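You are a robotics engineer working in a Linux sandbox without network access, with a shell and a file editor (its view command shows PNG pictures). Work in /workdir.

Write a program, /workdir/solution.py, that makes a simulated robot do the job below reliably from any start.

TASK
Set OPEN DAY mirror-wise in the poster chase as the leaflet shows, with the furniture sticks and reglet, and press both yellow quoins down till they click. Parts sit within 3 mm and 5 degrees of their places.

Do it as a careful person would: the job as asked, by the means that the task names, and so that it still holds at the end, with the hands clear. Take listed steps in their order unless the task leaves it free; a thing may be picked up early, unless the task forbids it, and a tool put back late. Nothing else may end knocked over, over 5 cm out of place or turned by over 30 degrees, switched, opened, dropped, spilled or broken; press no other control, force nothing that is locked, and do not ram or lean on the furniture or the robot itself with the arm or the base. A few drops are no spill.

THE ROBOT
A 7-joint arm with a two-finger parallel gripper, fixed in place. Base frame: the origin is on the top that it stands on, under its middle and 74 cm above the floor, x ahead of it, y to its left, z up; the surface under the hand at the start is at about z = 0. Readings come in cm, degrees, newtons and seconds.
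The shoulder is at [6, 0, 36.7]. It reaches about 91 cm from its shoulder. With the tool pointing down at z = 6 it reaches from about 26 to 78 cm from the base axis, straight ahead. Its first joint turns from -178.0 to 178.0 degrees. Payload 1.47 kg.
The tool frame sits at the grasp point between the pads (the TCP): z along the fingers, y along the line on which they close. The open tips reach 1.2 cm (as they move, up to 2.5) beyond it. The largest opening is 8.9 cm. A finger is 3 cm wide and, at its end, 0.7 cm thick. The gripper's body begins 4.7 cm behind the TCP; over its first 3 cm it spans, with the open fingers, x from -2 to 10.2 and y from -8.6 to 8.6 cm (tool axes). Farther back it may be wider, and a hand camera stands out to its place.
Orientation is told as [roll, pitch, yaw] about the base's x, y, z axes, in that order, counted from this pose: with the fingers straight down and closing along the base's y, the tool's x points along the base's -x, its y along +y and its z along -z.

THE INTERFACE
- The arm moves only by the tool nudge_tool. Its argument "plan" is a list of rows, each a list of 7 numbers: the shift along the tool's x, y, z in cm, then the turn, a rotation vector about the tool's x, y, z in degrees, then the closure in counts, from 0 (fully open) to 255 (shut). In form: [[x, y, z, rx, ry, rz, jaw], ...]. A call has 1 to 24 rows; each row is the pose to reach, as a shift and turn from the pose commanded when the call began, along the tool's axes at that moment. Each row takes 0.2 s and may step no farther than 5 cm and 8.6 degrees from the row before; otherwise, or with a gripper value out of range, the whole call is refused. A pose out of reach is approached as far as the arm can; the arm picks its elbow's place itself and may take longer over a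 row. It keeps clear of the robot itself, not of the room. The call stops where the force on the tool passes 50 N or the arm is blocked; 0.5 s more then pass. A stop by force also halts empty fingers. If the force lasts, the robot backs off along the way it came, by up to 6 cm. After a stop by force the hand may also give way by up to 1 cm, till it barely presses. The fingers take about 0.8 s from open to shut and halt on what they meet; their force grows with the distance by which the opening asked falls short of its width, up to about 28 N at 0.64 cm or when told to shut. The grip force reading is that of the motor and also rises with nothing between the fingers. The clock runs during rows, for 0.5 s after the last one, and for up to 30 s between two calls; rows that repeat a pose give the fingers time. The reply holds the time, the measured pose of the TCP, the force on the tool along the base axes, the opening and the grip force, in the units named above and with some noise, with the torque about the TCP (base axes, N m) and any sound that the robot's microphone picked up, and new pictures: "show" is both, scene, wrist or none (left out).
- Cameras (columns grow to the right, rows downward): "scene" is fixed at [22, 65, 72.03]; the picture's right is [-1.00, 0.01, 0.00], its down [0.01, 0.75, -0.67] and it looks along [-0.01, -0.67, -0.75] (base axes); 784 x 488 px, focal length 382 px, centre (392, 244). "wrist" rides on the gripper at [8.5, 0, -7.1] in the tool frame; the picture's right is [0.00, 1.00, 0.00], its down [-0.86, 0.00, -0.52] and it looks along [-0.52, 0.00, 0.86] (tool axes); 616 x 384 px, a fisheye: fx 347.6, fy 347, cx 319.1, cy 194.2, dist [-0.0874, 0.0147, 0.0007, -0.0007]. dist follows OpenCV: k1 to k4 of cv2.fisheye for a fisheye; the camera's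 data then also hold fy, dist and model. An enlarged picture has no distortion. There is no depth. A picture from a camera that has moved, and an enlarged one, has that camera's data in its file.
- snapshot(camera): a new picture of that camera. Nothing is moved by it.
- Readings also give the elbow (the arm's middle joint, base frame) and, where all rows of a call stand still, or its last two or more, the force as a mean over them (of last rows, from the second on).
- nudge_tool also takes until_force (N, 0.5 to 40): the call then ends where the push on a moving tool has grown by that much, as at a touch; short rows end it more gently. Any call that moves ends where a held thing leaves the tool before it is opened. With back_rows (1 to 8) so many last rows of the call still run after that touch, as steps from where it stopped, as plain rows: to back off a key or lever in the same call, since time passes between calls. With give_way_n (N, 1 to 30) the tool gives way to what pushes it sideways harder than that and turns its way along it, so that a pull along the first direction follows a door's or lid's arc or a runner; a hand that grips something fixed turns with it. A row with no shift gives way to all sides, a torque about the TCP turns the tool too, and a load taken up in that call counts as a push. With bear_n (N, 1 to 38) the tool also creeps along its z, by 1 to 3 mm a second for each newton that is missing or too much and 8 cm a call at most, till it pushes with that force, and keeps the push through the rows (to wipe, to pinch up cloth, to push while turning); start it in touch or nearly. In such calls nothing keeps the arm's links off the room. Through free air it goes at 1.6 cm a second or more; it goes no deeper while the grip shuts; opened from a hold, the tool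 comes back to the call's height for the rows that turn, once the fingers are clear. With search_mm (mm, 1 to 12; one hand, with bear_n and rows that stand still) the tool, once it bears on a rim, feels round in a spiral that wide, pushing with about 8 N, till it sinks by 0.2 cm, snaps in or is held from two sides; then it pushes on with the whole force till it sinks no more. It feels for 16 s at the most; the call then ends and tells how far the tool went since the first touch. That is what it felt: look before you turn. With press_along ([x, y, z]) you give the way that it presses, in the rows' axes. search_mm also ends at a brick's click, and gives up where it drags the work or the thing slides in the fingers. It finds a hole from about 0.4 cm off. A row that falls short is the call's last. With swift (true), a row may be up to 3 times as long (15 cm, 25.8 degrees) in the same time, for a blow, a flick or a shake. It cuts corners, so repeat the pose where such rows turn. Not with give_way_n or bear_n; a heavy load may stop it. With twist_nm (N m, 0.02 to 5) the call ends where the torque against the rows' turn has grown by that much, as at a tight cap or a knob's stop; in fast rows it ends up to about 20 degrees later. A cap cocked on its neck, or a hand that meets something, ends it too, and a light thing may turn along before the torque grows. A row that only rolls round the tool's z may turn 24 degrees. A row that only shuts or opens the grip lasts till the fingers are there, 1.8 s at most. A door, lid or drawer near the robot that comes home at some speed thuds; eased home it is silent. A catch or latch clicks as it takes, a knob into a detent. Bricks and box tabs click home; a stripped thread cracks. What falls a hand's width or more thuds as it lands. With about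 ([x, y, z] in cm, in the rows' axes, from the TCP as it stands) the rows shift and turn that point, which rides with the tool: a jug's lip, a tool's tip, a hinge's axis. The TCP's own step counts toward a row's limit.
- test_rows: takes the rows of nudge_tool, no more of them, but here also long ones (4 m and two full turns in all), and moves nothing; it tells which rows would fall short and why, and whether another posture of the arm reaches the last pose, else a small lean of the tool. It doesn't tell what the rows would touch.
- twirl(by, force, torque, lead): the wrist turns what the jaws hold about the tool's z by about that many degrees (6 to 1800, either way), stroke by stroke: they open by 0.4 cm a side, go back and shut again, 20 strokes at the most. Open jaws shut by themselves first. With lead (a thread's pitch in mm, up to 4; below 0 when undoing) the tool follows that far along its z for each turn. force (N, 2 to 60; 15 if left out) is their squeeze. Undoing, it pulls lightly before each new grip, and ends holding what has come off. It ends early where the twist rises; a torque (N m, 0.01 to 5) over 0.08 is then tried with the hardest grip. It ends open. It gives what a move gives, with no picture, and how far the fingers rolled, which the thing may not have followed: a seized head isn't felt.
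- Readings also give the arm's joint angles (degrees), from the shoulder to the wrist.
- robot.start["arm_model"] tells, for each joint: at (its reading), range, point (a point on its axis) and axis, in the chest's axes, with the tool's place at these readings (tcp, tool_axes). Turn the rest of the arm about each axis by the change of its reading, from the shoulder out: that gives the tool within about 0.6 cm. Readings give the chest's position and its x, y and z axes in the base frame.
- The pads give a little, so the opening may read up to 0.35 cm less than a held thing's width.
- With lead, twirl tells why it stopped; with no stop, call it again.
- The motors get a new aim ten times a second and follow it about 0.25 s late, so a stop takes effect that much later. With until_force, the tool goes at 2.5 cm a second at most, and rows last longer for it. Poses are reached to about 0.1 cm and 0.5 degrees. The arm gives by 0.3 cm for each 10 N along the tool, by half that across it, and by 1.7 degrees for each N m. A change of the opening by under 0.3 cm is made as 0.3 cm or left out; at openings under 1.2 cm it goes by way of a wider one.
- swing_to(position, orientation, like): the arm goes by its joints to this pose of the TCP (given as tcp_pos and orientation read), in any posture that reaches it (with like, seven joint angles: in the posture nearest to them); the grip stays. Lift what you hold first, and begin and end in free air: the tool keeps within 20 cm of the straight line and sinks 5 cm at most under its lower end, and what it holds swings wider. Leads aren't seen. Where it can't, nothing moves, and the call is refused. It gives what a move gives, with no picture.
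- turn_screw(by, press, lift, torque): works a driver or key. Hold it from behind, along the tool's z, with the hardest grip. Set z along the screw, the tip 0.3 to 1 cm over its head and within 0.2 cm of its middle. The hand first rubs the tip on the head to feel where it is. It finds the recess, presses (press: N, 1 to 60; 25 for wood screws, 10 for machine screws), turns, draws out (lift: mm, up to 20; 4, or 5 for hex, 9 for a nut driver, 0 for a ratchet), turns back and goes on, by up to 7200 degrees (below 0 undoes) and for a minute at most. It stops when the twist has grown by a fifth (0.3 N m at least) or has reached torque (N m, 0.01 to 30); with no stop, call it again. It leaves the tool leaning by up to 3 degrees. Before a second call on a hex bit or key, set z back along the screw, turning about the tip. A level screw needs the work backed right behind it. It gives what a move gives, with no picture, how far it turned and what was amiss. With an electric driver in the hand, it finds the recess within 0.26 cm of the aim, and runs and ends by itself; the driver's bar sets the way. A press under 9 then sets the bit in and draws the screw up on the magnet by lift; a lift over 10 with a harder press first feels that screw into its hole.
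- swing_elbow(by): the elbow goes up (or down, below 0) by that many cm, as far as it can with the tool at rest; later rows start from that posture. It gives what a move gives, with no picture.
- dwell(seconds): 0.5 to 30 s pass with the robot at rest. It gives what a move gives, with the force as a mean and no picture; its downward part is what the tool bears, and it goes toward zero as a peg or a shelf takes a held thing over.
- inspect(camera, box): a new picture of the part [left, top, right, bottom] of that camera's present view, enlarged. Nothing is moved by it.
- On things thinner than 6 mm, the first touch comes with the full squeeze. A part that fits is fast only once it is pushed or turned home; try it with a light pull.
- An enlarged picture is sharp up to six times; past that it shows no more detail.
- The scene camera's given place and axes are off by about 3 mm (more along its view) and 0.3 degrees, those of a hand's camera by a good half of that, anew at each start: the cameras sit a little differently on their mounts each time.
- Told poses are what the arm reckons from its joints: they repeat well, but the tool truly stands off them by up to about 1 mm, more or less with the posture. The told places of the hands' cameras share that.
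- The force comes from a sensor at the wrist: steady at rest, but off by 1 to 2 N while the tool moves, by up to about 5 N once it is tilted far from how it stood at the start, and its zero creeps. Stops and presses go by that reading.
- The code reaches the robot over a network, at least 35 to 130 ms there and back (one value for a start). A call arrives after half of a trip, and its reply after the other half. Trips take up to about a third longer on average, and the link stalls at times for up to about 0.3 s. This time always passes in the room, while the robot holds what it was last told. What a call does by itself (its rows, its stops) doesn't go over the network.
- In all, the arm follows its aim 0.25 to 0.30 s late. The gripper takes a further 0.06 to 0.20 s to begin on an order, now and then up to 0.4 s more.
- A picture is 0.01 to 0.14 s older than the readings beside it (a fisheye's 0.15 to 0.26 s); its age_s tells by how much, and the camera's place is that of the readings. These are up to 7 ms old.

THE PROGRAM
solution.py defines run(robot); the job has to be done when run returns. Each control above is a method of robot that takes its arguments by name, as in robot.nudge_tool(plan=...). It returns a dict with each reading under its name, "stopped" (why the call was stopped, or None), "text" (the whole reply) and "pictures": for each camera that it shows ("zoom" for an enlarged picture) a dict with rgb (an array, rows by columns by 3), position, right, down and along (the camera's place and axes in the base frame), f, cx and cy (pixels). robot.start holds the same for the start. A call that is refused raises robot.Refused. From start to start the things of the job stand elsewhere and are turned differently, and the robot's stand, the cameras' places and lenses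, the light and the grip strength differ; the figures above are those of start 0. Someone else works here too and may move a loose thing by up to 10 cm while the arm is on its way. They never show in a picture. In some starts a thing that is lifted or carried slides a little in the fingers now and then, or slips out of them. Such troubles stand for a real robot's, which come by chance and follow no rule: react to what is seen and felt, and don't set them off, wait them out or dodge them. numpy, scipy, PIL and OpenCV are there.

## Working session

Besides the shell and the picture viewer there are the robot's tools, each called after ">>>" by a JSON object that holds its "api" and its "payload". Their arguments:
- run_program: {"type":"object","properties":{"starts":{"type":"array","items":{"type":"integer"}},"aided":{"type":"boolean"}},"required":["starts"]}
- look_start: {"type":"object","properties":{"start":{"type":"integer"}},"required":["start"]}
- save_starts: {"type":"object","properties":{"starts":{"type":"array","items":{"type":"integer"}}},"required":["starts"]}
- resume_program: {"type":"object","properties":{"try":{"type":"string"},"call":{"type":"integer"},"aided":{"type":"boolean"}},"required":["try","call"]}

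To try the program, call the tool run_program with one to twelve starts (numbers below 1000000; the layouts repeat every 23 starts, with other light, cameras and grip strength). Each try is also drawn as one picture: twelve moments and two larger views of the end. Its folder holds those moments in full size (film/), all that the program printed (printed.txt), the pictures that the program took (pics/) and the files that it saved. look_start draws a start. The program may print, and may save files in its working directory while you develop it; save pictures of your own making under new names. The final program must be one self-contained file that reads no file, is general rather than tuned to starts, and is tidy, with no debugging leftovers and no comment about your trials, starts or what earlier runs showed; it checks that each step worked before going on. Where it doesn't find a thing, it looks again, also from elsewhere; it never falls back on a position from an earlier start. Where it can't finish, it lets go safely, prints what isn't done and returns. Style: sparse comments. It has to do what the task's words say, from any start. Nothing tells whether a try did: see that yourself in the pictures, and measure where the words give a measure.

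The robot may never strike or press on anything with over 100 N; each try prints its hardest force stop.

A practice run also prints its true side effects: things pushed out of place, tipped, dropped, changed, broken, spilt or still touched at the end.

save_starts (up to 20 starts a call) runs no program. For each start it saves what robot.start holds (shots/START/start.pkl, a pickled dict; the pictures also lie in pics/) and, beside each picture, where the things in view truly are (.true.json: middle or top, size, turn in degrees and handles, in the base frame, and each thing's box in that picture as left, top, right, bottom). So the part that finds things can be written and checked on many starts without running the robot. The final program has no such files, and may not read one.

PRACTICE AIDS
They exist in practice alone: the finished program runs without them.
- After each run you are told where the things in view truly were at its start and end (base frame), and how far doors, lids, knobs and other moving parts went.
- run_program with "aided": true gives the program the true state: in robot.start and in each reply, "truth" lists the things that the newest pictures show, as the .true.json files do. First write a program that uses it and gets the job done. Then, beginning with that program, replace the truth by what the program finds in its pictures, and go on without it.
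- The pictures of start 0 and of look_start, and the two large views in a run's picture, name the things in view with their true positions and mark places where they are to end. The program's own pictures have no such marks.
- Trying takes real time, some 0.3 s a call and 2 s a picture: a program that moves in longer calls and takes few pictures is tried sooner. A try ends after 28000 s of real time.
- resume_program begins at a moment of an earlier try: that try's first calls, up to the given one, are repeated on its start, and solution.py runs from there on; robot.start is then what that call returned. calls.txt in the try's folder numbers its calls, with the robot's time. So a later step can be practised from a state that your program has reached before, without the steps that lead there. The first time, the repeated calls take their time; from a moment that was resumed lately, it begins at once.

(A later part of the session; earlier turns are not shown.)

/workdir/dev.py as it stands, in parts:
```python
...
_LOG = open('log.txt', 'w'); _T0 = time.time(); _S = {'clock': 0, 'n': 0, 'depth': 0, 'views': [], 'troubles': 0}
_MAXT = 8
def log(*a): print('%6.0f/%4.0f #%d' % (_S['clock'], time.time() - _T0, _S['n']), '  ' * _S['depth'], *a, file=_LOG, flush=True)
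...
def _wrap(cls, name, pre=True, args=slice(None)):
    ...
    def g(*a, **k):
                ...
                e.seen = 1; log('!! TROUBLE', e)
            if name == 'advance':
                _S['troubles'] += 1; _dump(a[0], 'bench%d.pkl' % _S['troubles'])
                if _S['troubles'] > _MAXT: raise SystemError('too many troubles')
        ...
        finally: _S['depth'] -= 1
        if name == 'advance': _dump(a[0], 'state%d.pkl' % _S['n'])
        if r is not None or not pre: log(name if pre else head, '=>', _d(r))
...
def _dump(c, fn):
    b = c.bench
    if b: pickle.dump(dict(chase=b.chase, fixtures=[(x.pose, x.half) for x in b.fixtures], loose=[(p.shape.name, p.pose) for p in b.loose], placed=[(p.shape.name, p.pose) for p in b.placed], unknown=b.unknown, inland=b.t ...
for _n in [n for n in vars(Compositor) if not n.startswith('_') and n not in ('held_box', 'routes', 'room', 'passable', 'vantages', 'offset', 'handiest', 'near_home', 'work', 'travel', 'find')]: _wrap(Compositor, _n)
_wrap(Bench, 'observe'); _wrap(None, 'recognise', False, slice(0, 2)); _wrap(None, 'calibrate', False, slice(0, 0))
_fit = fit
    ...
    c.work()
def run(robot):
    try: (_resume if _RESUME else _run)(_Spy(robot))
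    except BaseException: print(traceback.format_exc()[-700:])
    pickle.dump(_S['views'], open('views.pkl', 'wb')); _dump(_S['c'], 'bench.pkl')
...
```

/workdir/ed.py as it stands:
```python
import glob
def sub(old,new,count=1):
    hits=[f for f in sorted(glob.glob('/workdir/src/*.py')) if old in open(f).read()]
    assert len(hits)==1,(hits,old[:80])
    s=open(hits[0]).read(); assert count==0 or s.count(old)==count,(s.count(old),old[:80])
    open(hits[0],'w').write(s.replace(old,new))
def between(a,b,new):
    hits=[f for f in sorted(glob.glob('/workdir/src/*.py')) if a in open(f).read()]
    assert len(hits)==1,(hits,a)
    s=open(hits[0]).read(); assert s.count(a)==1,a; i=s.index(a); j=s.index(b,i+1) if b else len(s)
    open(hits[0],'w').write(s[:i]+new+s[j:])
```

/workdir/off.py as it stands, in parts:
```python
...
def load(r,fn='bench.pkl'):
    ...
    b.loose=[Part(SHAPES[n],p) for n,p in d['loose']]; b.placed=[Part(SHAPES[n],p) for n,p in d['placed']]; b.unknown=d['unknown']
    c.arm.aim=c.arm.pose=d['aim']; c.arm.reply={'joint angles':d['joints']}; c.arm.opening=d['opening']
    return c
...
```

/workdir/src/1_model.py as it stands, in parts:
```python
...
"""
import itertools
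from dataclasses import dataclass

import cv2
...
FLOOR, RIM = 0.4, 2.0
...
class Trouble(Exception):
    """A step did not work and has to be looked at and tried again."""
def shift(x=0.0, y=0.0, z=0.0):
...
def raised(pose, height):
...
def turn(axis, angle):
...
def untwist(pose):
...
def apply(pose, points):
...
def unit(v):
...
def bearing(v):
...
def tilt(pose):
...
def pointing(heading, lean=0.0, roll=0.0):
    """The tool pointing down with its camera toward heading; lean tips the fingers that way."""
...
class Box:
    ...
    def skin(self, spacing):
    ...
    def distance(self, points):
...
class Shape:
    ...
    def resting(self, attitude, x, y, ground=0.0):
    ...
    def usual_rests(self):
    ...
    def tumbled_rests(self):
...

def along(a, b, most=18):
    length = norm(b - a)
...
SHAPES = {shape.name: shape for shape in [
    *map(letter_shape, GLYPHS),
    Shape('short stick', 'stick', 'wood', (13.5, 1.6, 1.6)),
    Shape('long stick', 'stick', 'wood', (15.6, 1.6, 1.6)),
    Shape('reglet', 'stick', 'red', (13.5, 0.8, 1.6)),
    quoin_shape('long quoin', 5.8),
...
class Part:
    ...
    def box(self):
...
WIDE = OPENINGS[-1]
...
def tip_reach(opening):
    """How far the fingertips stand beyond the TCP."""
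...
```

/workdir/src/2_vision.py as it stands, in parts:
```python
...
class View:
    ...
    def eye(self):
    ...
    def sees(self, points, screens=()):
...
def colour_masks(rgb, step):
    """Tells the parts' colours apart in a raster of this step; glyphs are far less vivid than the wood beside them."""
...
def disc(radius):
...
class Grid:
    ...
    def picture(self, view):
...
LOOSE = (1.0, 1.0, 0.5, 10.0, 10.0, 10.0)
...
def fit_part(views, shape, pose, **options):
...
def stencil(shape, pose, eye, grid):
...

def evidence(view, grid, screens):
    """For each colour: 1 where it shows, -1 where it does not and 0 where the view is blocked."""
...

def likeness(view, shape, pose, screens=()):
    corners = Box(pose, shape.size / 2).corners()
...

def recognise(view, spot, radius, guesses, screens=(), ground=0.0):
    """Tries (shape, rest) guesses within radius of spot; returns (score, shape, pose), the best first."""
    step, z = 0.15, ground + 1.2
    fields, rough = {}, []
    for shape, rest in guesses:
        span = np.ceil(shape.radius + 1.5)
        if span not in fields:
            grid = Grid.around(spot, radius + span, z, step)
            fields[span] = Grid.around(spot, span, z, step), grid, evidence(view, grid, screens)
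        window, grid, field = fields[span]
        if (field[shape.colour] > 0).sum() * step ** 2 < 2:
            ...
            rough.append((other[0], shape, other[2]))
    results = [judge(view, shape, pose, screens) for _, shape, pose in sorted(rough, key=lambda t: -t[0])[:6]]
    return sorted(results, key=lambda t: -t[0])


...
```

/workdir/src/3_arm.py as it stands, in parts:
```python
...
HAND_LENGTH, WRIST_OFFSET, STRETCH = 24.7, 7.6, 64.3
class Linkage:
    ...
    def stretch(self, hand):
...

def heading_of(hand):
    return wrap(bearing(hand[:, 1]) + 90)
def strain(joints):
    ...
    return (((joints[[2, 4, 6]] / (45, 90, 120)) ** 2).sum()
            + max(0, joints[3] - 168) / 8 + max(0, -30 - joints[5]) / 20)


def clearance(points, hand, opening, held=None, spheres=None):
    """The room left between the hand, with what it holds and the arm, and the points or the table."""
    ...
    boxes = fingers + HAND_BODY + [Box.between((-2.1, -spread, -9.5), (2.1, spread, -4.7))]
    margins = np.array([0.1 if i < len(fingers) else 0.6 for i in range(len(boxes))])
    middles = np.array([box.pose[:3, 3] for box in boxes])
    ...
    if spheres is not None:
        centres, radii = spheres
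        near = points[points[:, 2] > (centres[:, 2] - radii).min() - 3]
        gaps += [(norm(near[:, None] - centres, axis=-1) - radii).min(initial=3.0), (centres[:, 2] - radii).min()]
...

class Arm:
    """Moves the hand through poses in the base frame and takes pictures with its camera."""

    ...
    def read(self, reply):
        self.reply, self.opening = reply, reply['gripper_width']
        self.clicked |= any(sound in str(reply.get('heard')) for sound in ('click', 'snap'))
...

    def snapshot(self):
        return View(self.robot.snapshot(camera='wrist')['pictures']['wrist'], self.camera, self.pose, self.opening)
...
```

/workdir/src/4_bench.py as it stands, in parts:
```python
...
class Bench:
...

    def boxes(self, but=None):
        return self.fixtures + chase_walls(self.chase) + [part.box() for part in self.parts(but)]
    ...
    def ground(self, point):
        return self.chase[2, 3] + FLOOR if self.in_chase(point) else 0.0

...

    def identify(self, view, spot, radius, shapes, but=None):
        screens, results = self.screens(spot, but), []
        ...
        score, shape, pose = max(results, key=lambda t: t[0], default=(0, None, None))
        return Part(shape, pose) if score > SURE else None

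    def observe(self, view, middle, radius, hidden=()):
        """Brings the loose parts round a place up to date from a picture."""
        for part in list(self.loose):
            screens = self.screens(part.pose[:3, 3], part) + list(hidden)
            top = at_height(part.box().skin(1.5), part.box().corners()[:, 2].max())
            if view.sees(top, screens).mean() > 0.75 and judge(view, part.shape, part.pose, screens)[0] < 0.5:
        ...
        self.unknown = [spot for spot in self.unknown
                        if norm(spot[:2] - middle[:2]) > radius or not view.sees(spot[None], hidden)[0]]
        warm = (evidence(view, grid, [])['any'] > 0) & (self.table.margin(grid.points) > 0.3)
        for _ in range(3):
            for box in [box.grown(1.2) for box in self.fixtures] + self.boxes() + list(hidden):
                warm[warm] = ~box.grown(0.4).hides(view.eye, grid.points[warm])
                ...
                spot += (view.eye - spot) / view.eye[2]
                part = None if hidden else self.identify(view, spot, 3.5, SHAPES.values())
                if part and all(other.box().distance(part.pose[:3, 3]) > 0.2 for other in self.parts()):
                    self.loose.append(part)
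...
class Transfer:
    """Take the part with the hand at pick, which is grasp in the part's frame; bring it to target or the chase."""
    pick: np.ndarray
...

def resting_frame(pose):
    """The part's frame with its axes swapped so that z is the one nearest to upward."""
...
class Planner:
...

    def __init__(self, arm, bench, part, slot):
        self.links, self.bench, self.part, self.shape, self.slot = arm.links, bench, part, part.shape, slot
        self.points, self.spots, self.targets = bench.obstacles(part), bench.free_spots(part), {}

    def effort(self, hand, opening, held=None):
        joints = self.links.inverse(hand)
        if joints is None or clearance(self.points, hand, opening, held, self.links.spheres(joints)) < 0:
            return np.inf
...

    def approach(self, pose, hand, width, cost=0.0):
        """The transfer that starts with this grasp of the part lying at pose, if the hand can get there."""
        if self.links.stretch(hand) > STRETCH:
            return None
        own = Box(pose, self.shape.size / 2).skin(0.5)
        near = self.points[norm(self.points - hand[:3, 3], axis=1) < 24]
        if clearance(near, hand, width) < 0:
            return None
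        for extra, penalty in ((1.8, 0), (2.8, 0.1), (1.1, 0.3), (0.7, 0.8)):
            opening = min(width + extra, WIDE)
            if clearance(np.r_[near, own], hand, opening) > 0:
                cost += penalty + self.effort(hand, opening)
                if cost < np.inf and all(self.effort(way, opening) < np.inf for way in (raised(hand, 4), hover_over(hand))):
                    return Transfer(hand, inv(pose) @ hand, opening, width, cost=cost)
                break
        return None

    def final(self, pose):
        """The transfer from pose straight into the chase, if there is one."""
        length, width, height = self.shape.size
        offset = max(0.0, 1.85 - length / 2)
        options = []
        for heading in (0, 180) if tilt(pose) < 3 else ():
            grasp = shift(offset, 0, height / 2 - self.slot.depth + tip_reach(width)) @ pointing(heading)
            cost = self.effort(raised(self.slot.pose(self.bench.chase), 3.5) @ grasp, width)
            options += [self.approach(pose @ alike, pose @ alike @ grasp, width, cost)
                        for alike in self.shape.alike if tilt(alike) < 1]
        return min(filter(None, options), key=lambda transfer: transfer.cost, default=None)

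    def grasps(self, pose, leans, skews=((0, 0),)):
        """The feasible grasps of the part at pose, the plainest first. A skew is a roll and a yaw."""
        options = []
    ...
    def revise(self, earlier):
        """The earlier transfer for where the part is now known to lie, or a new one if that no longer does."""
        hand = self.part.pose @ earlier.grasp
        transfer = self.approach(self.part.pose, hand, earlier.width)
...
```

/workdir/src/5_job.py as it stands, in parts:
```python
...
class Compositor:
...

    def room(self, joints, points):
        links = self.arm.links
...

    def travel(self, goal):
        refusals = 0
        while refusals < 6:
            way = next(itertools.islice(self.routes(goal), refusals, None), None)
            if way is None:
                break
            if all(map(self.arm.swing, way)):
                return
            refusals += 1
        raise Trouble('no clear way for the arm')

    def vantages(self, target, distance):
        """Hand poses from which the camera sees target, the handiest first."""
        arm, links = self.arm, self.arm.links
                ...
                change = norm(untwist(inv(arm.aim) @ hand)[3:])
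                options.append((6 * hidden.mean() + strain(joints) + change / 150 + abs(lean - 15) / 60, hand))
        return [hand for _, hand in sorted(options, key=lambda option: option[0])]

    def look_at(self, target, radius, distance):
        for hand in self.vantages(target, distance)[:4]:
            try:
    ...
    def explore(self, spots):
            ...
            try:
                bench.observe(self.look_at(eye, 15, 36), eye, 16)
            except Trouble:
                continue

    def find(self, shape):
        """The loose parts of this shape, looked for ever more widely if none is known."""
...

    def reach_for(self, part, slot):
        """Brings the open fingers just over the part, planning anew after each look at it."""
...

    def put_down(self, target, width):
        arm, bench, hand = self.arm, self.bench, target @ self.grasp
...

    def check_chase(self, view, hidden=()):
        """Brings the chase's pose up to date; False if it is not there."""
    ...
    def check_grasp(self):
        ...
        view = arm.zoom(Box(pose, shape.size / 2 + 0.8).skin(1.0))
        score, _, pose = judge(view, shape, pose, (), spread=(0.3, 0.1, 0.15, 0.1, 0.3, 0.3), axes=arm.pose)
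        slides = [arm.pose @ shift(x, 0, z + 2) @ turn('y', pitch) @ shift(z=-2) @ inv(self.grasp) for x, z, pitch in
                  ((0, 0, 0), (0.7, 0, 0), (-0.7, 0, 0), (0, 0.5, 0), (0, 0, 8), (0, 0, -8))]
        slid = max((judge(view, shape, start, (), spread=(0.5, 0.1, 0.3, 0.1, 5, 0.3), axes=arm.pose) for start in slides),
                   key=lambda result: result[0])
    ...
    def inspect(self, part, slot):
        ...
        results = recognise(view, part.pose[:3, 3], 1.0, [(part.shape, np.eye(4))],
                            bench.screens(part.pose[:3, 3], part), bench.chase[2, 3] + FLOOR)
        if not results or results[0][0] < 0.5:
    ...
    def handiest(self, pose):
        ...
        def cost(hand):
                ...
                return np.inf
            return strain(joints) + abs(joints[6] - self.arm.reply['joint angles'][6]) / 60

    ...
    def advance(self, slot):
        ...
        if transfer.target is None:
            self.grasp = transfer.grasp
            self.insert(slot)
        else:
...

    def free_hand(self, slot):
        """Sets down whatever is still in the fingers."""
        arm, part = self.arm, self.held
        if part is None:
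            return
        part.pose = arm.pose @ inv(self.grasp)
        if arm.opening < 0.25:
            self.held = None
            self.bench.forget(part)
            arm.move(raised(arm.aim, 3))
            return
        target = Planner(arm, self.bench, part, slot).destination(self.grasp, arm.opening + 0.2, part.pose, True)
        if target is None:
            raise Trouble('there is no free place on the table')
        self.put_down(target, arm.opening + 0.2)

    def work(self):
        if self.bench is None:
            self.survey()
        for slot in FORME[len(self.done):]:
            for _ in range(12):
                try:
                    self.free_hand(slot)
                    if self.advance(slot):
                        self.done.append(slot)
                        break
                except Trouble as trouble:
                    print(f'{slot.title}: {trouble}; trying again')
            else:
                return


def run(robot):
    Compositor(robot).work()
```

```bash
cd /workdir && python3 - <<'E'
from ed import *
sub("import itertools\nfrom dataclasses","import functools\nimport heapq\nimport itertools\nfrom dataclasses")
between('    def room(self, joints, points):','    def vantages(','''    def travel(self, goal):
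        refused = []
        for _ in range(4):
            way = Router(self.arm, self.bench.obstacles(), self.held_box()).route(goal, refused)
            stuck = next((pose for pose in way if not self.arm.swing(pose)), None)
            if stuck is None:
                return
            if stuck is goal:
                return self.arm.follow(goal)
            refused.append(stuck)
        raise Trouble('the arm finds no way')

''')
sub('''class Arm:
''','''class Router:
    """Finds clear ways for the arm, as poses between which it goes by its joints."""

    def __init__(self, arm, points, held):
        self.arm, self.links, self.points, self.held = arm, arm.links, points, held

    def room(self, joints):
        hand = self.links.forward(joints)[0]
        return clearance(self.points, hand, self.arm.opening, self.held, self.links.spheres(joints))

    def passable(self, first, last):
        """Whether the arm keeps about as clear between two postures as it is in them."""
        least = min(self.room(first), self.room(last), 1.3) - 0.3
        return abs(last - first)[:6].max() < 70 and all(self.room(joints) > least for joints in sweep(first, last))

    def waypoints(self, start, goal):
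        """Poses along the direct way, and higher, nearer to the robot or farther from it."""
        direct = [self.links.forward(joints)[0] for joints in np.linspace(self.arm.joints, self.links.inverse(goal), 5)]
        for pose, height in zip([start, *direct[1:-1], goal], np.linspace(start[2, 3], goal[2, 3], 5)):
            outward = pose[:2, 3] - self.links.shoulder[:2]
            for out in (0, -10, 10, 36 - norm(outward), 48 - norm(outward)):
                for z in (height + 1.5, height + 5, height + 11, max(height + 16, 38)):
                    yield shift(*out * unit(outward), z - pose[2, 3]) @ pose

    def route(self, goal, refused=()):
        if self.links.inverse(goal) is None:
            raise Trouble('a place is out of reach')
        poses = [self.arm.aim, goal] + [pose for pose in self.waypoints(self.arm.aim, goal)
                                        if all(norm(pose - other) > 4 for other in refused)]
        weighted = np.array(poses) * (6, 6, 6, 1) * [[1], [1], [1.8], [0]]
        lengths = norm(weighted[:, None] - weighted, axis=(2, 3))

        @functools.cache
        def posture(i):
            joints = self.links.inverse(poses[i]) if i else self.arm.joints
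            return joints if i < 2 or joints is not None and self.room(joints) > 1 and joints[1] > -40 else None

        queue, reached = [(0.0, 0.0, (0,))], set()
        while queue:
            _, spent, way = heapq.heappop(queue)
            here = way[-1]
            if here in reached or posture(here) is None or here and not self.passable(posture(way[-2]), posture(here)):
                continue
            if here == 1:
                return [poses[i] for i in way[1:]]
            reached.add(here)
            for there, cost in enumerate(spent + lengths[here] + 5):
                heapq.heappush(queue, (cost + lengths[there, 1] + 5 * (there != 1), cost, way + (there,)))
        raise Trouble('no clear way for the arm')


class Arm:
''')
sub('''def heading_of(hand):''','''def sweep(first, last):
    return np.linspace(first, last, 3 + int((abs(last - first) / (2.5, 2.5, 3, 3, 5, 5, 8)).max()))[1:-1]


def heading_of(hand):''')
sub("self.reply, self.opening = reply, reply['gripper_width']","self.reply, self.opening, self.joints = reply, reply['gripper_width'], np.array(reply['joint angles'])")
sub('''    def snapshot(self):''','''    def follow(self, goal):
        """Takes the way of a swing in rows, which leaves the elbow to the arm."""
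        self.move(*[self.links.forward(joints)[0] for joints in sweep(self.joints, self.links.inverse(goal))], goal)

    def settle(self):
        self.read(self.robot.dwell(seconds=1.0))
        if norm(self.pose - self.aim) > 0.15:
            self.aim = self.pose

    def snapshot(self):''')
sub("+ max(0, joints[3] - 168) / 8 + max(0, -30 - joints[5]) / 20)","+ max(0, -28 - joints[1]) / 6 + max(0, joints[3] - 168) / 8 + max(0, -30 - joints[5]) / 20)")
sub("def clearance(points, hand, opening, held=None, spheres=None):","def clearance(points, hand, opening, held=None, spheres=None, margin=0.6):")
sub("[0.1 if i < len(fingers) else 0.6 for i in range(len(boxes))]","[margin / 6 if i < len(fingers) else margin for i in range(len(boxes))]")
sub('''        centres, radii = spheres
''','''        centres, radii = spheres[0], spheres[1] + margin - 0.6
''')
sub('''    def __init__(self, arm, bench, part, slot):
        self.links, self.bench''','''    def __init__(self, arm, bench, part, slot):
        self.margin = 0.65
        self.links, self.bench''')
sub("clearance(self.points, hand, opening, held, self.links.spheres(joints)) < 0:","clearance(self.points, hand, opening, None, self.links.spheres(joints), margin) < 0:")
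sub("def effort(self, hand, opening, held=None):","def effort(self, hand, opening, margin):")
between('    def approach(self, pose, hand, width, cost=0.0):','    def final(','''    def approach(self, pose, hand, width, cost=0.0):
        """The transfer that starts with this grasp of the part lying at pose, if the hand can get there."""
        # Plans for later steps keep more room, so that they still hold once the part has been measured again.
        margin = self.margin + 0.4 * (pose is not self.part.pose)
        if self.links.stretch(hand) > STRETCH - margin / 2:
            return None
        own = Box(pose, self.shape.size / 2).skin(0.5)
        near = self.points[norm(self.points - hand[:3, 3], axis=1) < 24]
        if clearance(near, hand, width, margin=margin) < 0:
            return None
        for extra, penalty in ((1.8, 0), (2.8, 0.1), (1.1, 0.3), (0.7, 0.8)):
            opening = min(width + extra, WIDE)
            if clearance(np.r_[near, own], hand, opening, margin=margin) > 0:
                cost += penalty + self.effort(hand, opening, margin)
                ways = (raised(hand, 1.2), raised(hand, 4), hover_over(hand))
                if cost < np.inf and all(self.effort(way, opening, margin) < np.inf for way in ways):
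                    return Transfer(hand, inv(pose) @ hand, opening, width, cost=cost)
                break
        return None

''')
between('    def final(self, pose):','    def grasps(','''    def final(self, pose):
        """The transfer from pose straight into the chase, if there is one."""
        length, width, height = self.shape.size
        offset = max(0.0, 1.85 - length / 2)
        options = []
        for heading, alike in itertools.product((0, 180), self.shape.alike):
            if tilt(pose @ alike) < 3:
                grasp = shift(offset, 0, height / 2 - self.slot.depth + tip_reach(width)) @ pointing(heading)
                cost = self.effort(raised(self.slot.pose(self.bench.chase), 3.5) @ grasp, width, 0.3)
                transfer = self.approach(pose, pose @ alike @ grasp, width, cost)
                options += [replace(transfer, alike=alike)] if transfer else []
        return min(options, key=lambda transfer: transfer.cost, default=None)

''')
sub("from dataclasses import dataclass","from dataclasses import dataclass, replace")
between('''    """Take the part with the hand at pick''','def resting_frame','''    """Take the part with the hand at pick, which is grasp in the part's frame.

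    Then set it down at target, or bring it to the chase with its frame turned by alike.
    """
    pick: np.ndarray
    grasp: np.ndarray
    opening: float
    width: float
    cost: float = 0.0
    target: np.ndarray = None
    alike: np.ndarray = None


''')
between('''        hand = self.part.pose @ earlier.grasp''',None,'''        hand, margin, self.margin = self.part.pose @ earlier.grasp, self.margin, 0.3
        transfer, self.margin = self.approach(self.part.pose, hand, earlier.width), margin
        if transfer is None or norm((hand - earlier.pick) * (5, 5, 5, 1)) > 2:
            return self.plan()
        return replace(earlier, pick=hand, opening=transfer.opening)


''')
sub("            self.grasp = transfer.grasp\n","            self.grasp = inv(transfer.alike) @ self.grasp\n")
# leaning parts
sub('''def along(a, b, most=18):''','''    def leans(self):
        if self.kind == 'stick':
            return [turn('y', angle) for angle in (0, 9, 20)]
        angles = (-50, -25, 25, 50) if self.kind == 'letter' else (-25, 25)
        return [np.eye(4)] + [turn(axis, angle) for axis in 'xy' for angle in angles]


def along(a, b, most=18):''')
sub('''else []


    def leans''','''else []

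    def leans''')
sub('''def recognise(view, spot, radius, guesses, screens=(), ground=0.0):
    """Tries (shape, rest) guesses within radius of spot; returns (score, shape, pose), the best first."""
''','''def recognise(view, spot, radius, guesses, screens=(), ground=0.0):
    """Tries (shape, rest) guesses within radius of spot; returns (score, shape, pose), the best first."""
    rough = match_stencils(view, spot, radius, guesses, screens, ground)
    return sorted((judge(view, shape, pose, screens) for _, shape, pose in rough[:6]), key=lambda t: -t[0])


def match_stencils(view, spot, radius, guesses, screens, ground, known=()):
''')
sub("grid, evidence(view, grid, screens)\n","grid, evidence(view, grid, screens, known)\n")
sub('''    results = [judge(view, shape, pose, screens) for _, shape, pose in sorted(rough, key=lambda t: -t[0])[:6]]
    return sorted(results, key=lambda t: -t[0])
''','''    return sorted(rough, key=lambda t: -t[0])
''')
between('def evidence(view, grid, screens):','def likeness(','''def evidence(view, grid, screens, known=()):
    """For each colour: 1 where it shows, -1 where it does not, 0 where the view is blocked or a known part has it."""
    seen, expected = view.sees(grid.points, screens), np.zeros(grid.shape, np.uint8)
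    for part in known:
        expected |= stencil(part.shape, part.pose, view.eye, grid) > 0
    news = cv2.dilate(expected, disc(1)) == 0
    return {name: np.where(seen, np.where(mask, news, -1), 0).astype(np.float32)
            for name, mask in colour_masks(grid.picture(view), grid.step).items()}


''')
sub('''    def observe(self, view, middle, radius, hidden=()):''','''    def locate(self, views, shape, spot, radius):
        """Finds a part that may lean or lie on other things, from two sides; returns it with its score."""
        screens, results = self.screens(spot), []
        rests = [(shape, lean @ rest) for rest in shape.usual_rests() + shape.tumbled_rests() for lean in shape.leans()]
        for (view, other), ground in itertools.product((views, views[::-1]), (0.2, 2.4)):
            for _, _, pose in match_stencils(view, spot, radius, rests, screens, ground, self.parts())[:4]:
                ray = (view.eye - pose[:3, 3]) / (view.eye[2] - pose[2, 3])
                pose = max((shift(*ray * rise) @ pose for rise in np.arange(-1.2, 1.3, 0.4)),
                           key=lambda pose: likeness(other, shape, pose, screens))
                for reaches in ((0.8, 0.5), (0.4, 0.2, 0.1)):
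                    pose, share = fit_part(views, shape, pose, spread=LOOSE, reaches=reaches, screens=screens)
                if not self.taken(pose):
                    score = 0.3 * share + 0.35 * sum(likeness(each, shape, pose, screens) for each in views)
                    results.append((score, Part(shape, self.settled(shape, pose))))
        return max(results, key=lambda t: t[0], default=(0.0, None))

    def taken(self, pose):
        return any(part.box().distance(pose[:3, 3]) < 0.1 for part in self.parts())

    def settled(self, shape, pose):
        """The pose, laid flat on the ground if it is nearly so."""
        frame = resting_frame(pose)
        flat = shape.resting(turn('z', bearing(frame[:, 0])) @ inv(frame) @ pose, *pose[:2, 3], self.ground(pose[:3, 3]))
        return flat if abs(apply(flat - pose, shape.corners)).max() < 0.3 else pose

    def lies_flat(self, part):
        return self.settled(part.shape, part.pose) is not part.pose

    def observe(self, view, middle, radius):''')
sub("self.screens(part.pose[:3, 3], part) + list(hidden)\n","self.screens(part.pose[:3, 3], part)\n")
sub("not view.sees(spot[None], hidden)[0]]","not view.sees(spot[None])[0]]")
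sub("+ self.boxes() + list(hidden):","+ self.boxes():")
sub('''                part = None if hidden else self.identify(view, spot, 3.5, SHAPES.values())
                if part and all(other.box().distance(part.pose[:3, 3]) > 0.2 for other in self.parts()):''','''                part = self.identify(view, spot, 3.5, self.missing())
                if part and not self.taken(part.pose):''')
sub('''    def boxes(self, but=None):''','''    def missing(self):
        """The shapes that may still turn up; twins count together, since they are easily mixed up."""
        known = [part.shape for part in self.placed]
        return [shape for shape in SHAPES.values() if known.count(shape) < 1 + (shape.name == 'short stick')]

    def boxes(self, but=None):''')
sub('''        """The shapes that may still turn up; twins count together, since they are easily mixed up."""
''','''        """The shapes that may still lie about."""
''')
sub("        return self.chase[2, 3] + FLOOR if self.in_chase(point) else 0.0","        return FLOOR if self.in_chase(point) else 0.0")
sub("bench.screens(part.pose[:3, 3], part), bench.chase[2, 3] + FLOOR)","bench.screens(part.pose[:3, 3], part), FLOOR)")
sub('''    def look_at(self, target, radius, distance):
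        for hand in self.vantages(target, distance)[:4]:''','''    def look_at(self, target, radius, distance, unlike=None):
        for hand in self.vantages(target, distance, unlike)[:4]:''')
sub('''    def vantages(self, target, distance):
        """Hand poses from which the camera sees target, the handiest first."""''','''    def vantages(self, target, distance, unlike=None):
        """Hand poses from which the camera sees target, from another side than the view unlike, the handiest first."""''')
sub('''                options.append((6 * hidden.mean() + strain(joints) + change / 150 + abs(lean - 15) / 60, hand))''','''                sameness = max(0, 11 - norm(apply(hand, eye) - unlike.eye)) if unlike else 0
                options.append((6 * hidden.mean() + strain(joints) + change / 150 + abs(lean - 15) / 60 + sameness, hand))''')
between('    def find(self, shape):','    def reach_for(','''    def look_round(self, place):
        self.bench.observe(self.look_at(place, 16, 36), place, 17)

    def study(self, shape, spot, radius):
        """Looks for one part near a spot, however it may lie."""
        first = self.look_at(spot, shape.radius + radius, 26)
        views = first, self.look_at(spot, shape.radius + radius, 26, first)
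        score, part = self.bench.locate(views, shape, spot, radius)
        if score > SURE:
            self.bench.loose.append(part)
            self.bench.unknown = [spot for spot in self.bench.unknown if part.box().distance(spot) > 1.5]

    def search(self, shape):
        """Looks for a part ever more widely, with a pause after each look."""
        if shape in self.bench.last_seen:
            yield self.study(shape, self.bench.last_seen[shape], 9)
            yield self.look_round(self.bench.last_seen[shape])
        for _ in range(2):
            for spot in sorted(self.bench.unknown, key=lambda spot: norm(spot - self.arm.aim[:3, 3]))[:5]:
                with suppress(Trouble):
                    yield self.study(shape, spot, 4)
            yield self.survey()

    def find(self, shape):
        for _ in itertools.chain([None], self.search(shape)):
            parts = [part for part in self.bench.loose if part.shape is shape]
            if parts:
                return parts
        raise Trouble(f'no loose {shape.name} is to be seen')

    def sight(self, part, least=SURE):
        """Measures a loose part from where the hand is."""
        bench, place = self.bench, part.pose[:3, 3]
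        view = self.arm.zoom(ring(place, part.shape.radius + 2.5))
        if bench.lies_flat(part):
            kin = [shape for shape in bench.missing() if (shape.kind, shape.colour) == (part.shape.kind, part.shape.colour)]
            seen = bench.identify(view, place, 1.5, kin, part, least)
        else:
            score, shape, pose = judge(view, part.shape, part.pose, bench.screens(place, part), spread=(0.3, 0.3, 0.1, 2, 2, 3))
            seen = Part(shape, pose) if score > 0.55 else None
        if not seen or seen.shape is not part.shape:
            bench.forget(part)
            bench.loose += [seen] if seen else []
            raise Trouble(f'the {part.shape.name} is not where it was')
        part.pose = min((seen.pose @ alike for alike in part.shape.alike), key=lambda pose: norm(pose - part.pose))

''')
sub("def identify(self, view, spot, radius, shapes, but=None):","def identify(self, view, spot, radius, shapes, but=None, least=SURE):")
sub("return Part(shape, pose) if score > SURE else None","return Part(shape, pose) if score > least else None")
sub("import itertools\nfrom dataclasses","import itertools\nfrom contextlib import suppress\nfrom dataclasses")
sub('''            try:
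                bench.observe(self.look_at(eye, 15, 36), eye, 16)
            except Trouble:
                continue
''','''            with suppress(Trouble):
                self.look_round(eye)
''')
between('    def put_down(self, target, width):','    def check_chase(','''    def put_down(self, target, width, leeway=0.7):
        arm, hand = self.arm, target @ self.grasp
        self.travel(raised(hand, CARRY))
        left = arm.feel(raised(hand, 0.7), 5.0, 0.35)
        left += 0.7 if left else arm.feel(raised(hand, 0.03), 4.0, 0.15)
        if left > leeway:
            arm.move(raised(hand, CARRY))
            self.bench.unknown.append(target[:3, 3])
            raise Trouble(f'the {self.held.shape.name} met something on its way down')
        self.release(width + 1.1)
        arm.move(raised(arm.aim, 4), step=1.5)

''')
sub('''        score, _, pose = judge(view, shape, pose, (), spread=''','''        top = shape.size[2] / 2
        shade = [] if shape.glyph else [Box.between((-2.3, -1, top), (2.3, 1, top + 0.01), pose)]
        score, _, pose = judge(view, shape, pose, shade, spread=''')
sub('''        top = shape.size[2] / 2
        shade = [] if shape.glyph else [Box.between((-2.3, -1, top), (2.3, 1, top + 0.01), pose)]
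''','''        top = inv(self.grasp)[2, 3] - shape.size[2] / 2
        shade = [] if shape.glyph else [Box.between((-1.3, -0.8, top - 0.01), (1.3, 0.8, top), arm.pose)]
''')
sub("judge(view, shape, start, (), spread=","judge(view, shape, start, shade, spread=")
between('    def free_hand(self, slot):','def run(robot):','''    def free_hand(self, slot):
        """Sets down whatever is still in the fingers."""
        arm, part = self.arm, self.held
        if part is None:
            return
        part.pose = arm.pose @ inv(self.grasp)
        if arm.opening < 0.25:
            self.held = None
            self.bench.forget(part)
            return
        target = Planner(arm, self.bench, part, slot).destination(self.grasp, arm.opening + 0.1, part.pose, True)
        if target is None:
            raise Trouble('there is no free place on the table')
        self.put_down(target, arm.opening + 0.1, CARRY)

    def recover(self, slot):
        """Frees the hand and looks at the place where something went wrong."""
        self.arm.settle()
        place, part = self.arm.pose[:3, 3], self.held
        self.free_hand(slot)
        if part and part not in self.bench.loose:
            self.study(part.shape, place, 9)
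        self.look_round(place)

    def work(self):
        if self.bench is None:
            self.survey()
        for slot in FORME[len(self.done):]:
            amiss = False
            for _ in range(14):
                try:
                    if amiss:
                        amiss = False
                        self.recover(slot)
                    if self.advance(slot):
                        self.done.append(slot)
                        break
                except Trouble as trouble:
                    print(f'{slot.title}: {trouble}; trying again')
                    amiss = True
            else:
                return


''')
s=open('dev.py').read()
s=s.replace("'routes', 'room', 'passable',","'search', 'over_chase',")
s=s.replace("if name == 'advance':\n                _S['troubles']","if name in ('advance', 'recover'):\n                _S['troubles']").replace("_MAXT = 8","_MAXT = 6")
s=s.replace("_wrap(Bench, 'observe');","_wrap(Bench, 'observe'); _wrap(Bench, 'locate');")
s=s.replace("except BaseException: print(traceback.format_exc()[-700:])","except SystemError as e: print(e)\n    except BaseException: print(traceback.format_exc()[-700:])")
s=s.replace("_dump(a[0], 'state%d.pkl' % _S['n'])","_dump(a[0], 'state%d.pkl' % _S['n']); _S['troubles'] *= not r")
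s=s.replace("'bench%d.pkl' % _S['troubles']","'trouble%d.pkl' % _S['n']").replace("ndone=len(c.done)","ndone=len(b.placed)")
open('dev.py','w').write(s)
s=open('off.py').read()
s=s.replace("c.arm.reply={'joint angles':d['joints']}","c.arm.joints=np.array(d['joints']); c.arm.links.__dict__=d['links']")
open('off.py','w').write(s)
E
sed -i "s/abs(joints\[6\] - self.arm.reply\['joint angles'\]\[6\])/abs(joints[6] - self.arm.joints[6])/" src/5_job.py
cat > t_r.py <<'E'
from off import *
c=load('014_start13'); b=c.bench; a=c.arm
sh=SHAPES['reglet']; p0=shift(18,2.5,.8)@turn('z',144.4); g=inv(raised(p0,4.5))@a.aim
goal=raised(shift(4,-26,.8)@turn('z',85.6)@g,4.5)
t=time.time(); w=Router(a,b.obstacles(),Box(inv(g),sh.size/2)).route(goal); print([x[:3,3] for x in w],time.time()-t)
for r,i,n,d in (('014_start20',109,'long quoin',.6),('014_start7',105,'long quoin',.6),('014_start7',59,'reglet',1.2),('014_start7',87,'short stick',.5)):
    c=load(r); v=views(r)[i]; sh=SHAPES[n]; c.held=Part(sh,None); c.arm.pose=v.hand; c.arm.zoom=lambda p:v
    j0=judge
    def judge(*a,**k):
        r=j0(*a,**k); print('%.2f'%r[0],end=' '); return r
    c.grasp=g0=shift(0,0,sh.size[2]/2-d+tip_reach(sh.size[1]))@pointing(0); c.check_grasp(); print(untwist(g0@inv(c.grasp))); judge=j0
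E
python3 t_r.py; (timeout 500 python3 t_plan.py 0 1 2 3 4 5 6 7 8 9 10 > my/p1.txt & timeout 500 python3 t_plan.py 11 12 13 14 15 16 17 18 19 20 22 > my/p2.txt; wait; cat my/p1.txt my/p2.txt | grep -c '|'; cat my/p1.txt my/p2.txt | awk '/START/{s=$2} /FAIL/{print s,$0} /\|/{t=$NF; sub(/s/,"",t); if (t+0>3) print s,$0}')
```

```text
[array([ 18.01, -31.46,   9.17]), array([  3.9 , -27.14,   7.67])] 0.26429080963134766
[0.08 0.04 0.08 0.   0.05 0.01]
[ 0.03  0.01  0.11 -0.    0.05  0.  ]
[-0.06 -0.01  0.03  0.   -0.03  0.11]
[-0.02  0.   -0.03 -0.   -0.03  0.11]
0
```

```bash
cd /workdir && wc -l src/*.py dev.py && cat build.sh && cat t_plan.py
```

```text
  282 src/1_model.py
  478 src/2_vision.py
  247 src/3_arm.py
  317 src/4_bench.py
  459 src/5_job.py
  106 dev.py
 1889 total
#!/bin/bash
# build.sh [dev.py [state.pkl]]
cd /workdir; cat src/[0-9]_*.py $1 > solution.py
if [ -n "$2" ]; then python3 -c "
import base64,zlib,sys
print('import base64,zlib\n_RESUME = zlib.decompress(base64.b64decode(%r))' % base64.b64encode(zlib.compress(open('$2','rb').read())))" >> solution.py; fi
python3 -m py_compile solution.py && wc -l solution.py
import pickle,time,json,glob,sys
exec(''.join(open(f).read() for f in sorted(glob.glob('/workdir/src/[1-4]_*.py'))))
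np.set_printoptions(suppress=True,precision=0,linewidth=170)
def truth(s):
    T={}
    for f in glob.glob(f'/workdir/shots/{s}/pics/*.true.json'):
        d=json.load(open(f)); d=d if isinstance(d,list) else d['things']
        for t in d: T[t['name'],tuple(t['centre'])]=t
    return list(T.values())
def part_of(t):
    n=t['name']; c=t['centre']
    if n.startswith('letter'): sh=SHAPES[n.split()[1].upper()]
    elif 'stick' in n: sh=SHAPES[n.replace('furniture ','')]
    elif 'reglet' in n: sh=SHAPES['reglet']
    elif 'quoin' in n: sh=SHAPES[n]
    else: return None
    return Part(sh,sh.resting(turn('z',t['yaw']+(90 if n=='short quoin' else 0))@sh.usual_rests()[0],*c[:2]))
class Tab:
    def __init__(s,pts): s.h=ConvexHull(pts)
    def margin(s,p): return 7-(np.asarray(p)[...,:2]@s.h.equations[:,:2].T+s.h.equations[:,2]).max(-1)
def desc(h):
    hd=heading_of(h); r=inv(pointing(hd))[:3,:3]@h[:3,:3]
    return f'({h[0,3]:.0f},{h[1,3]:.0f}) h{hd:.0f} l{np.degrees(np.arctan2(r[0,2],r[0,0])):.0f} r{np.degrees(np.arcsin(h[2,1])):.0f}'
if __name__=='__main__':
  for s in map(int,sys.argv[1:]):
    class R: start=pickle.load(open(f'/workdir/shots/{s}/start.pkl','rb'))
    arm=Arm(R); T=truth(s); g=lambda n:[t for t in T if t['name']==n]
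    if not g('poster chase'): continue
    c=g('poster chase')[0]; chase=shift(*c['centre'][:2])@turn('z',c['yaw']); fx=list(ROBOT_STAND)
    for t in g('leaflet'):
        L=min((shift(*t['centre'][:2])@turn('z',t['yaw']+a)@shift(0,-9.65) for a in (0,180)),key=lambda L:apart(L,chase)); fx+=leaflet_boxes(L)
    B=Bench(Tab(np.array([t['centre'][:2] for t in T]+[(0,0)])),fx,chase); B.loose=list(filter(None,map(part_of,T)))
    print('START',s,len(B.loose))
    for slot in FORME:
        ps=[p for p in B.loose if p.shape is slot.shape]
        if not ps: continue
        p=ps[0]; t=time.time(); out=''
        try:
          for k in range(4):
            P=Planner(arm,B,p,slot); f=P.final(p.pose)
            if f: break
            f=P.plan(); out+=f' | {desc(f.pick)} -> {desc(f.target@inv(p.pose)@f.pick)}'; p.pose=f.target
        except Trouble as e: out+=f' FAIL {p.pose[:2,3]} {bearing(p.pose[:,0]):.0f}'
        if out and (slot.shape.kind!='quoin' or 'FAIL' in out or len(sys.argv)<6): print('  ',slot.title,out,'%.1fs'%(time.time()-t))
        B.loose.remove(p); p.pose=slot.pose(chase); B.placed.append(p)
```

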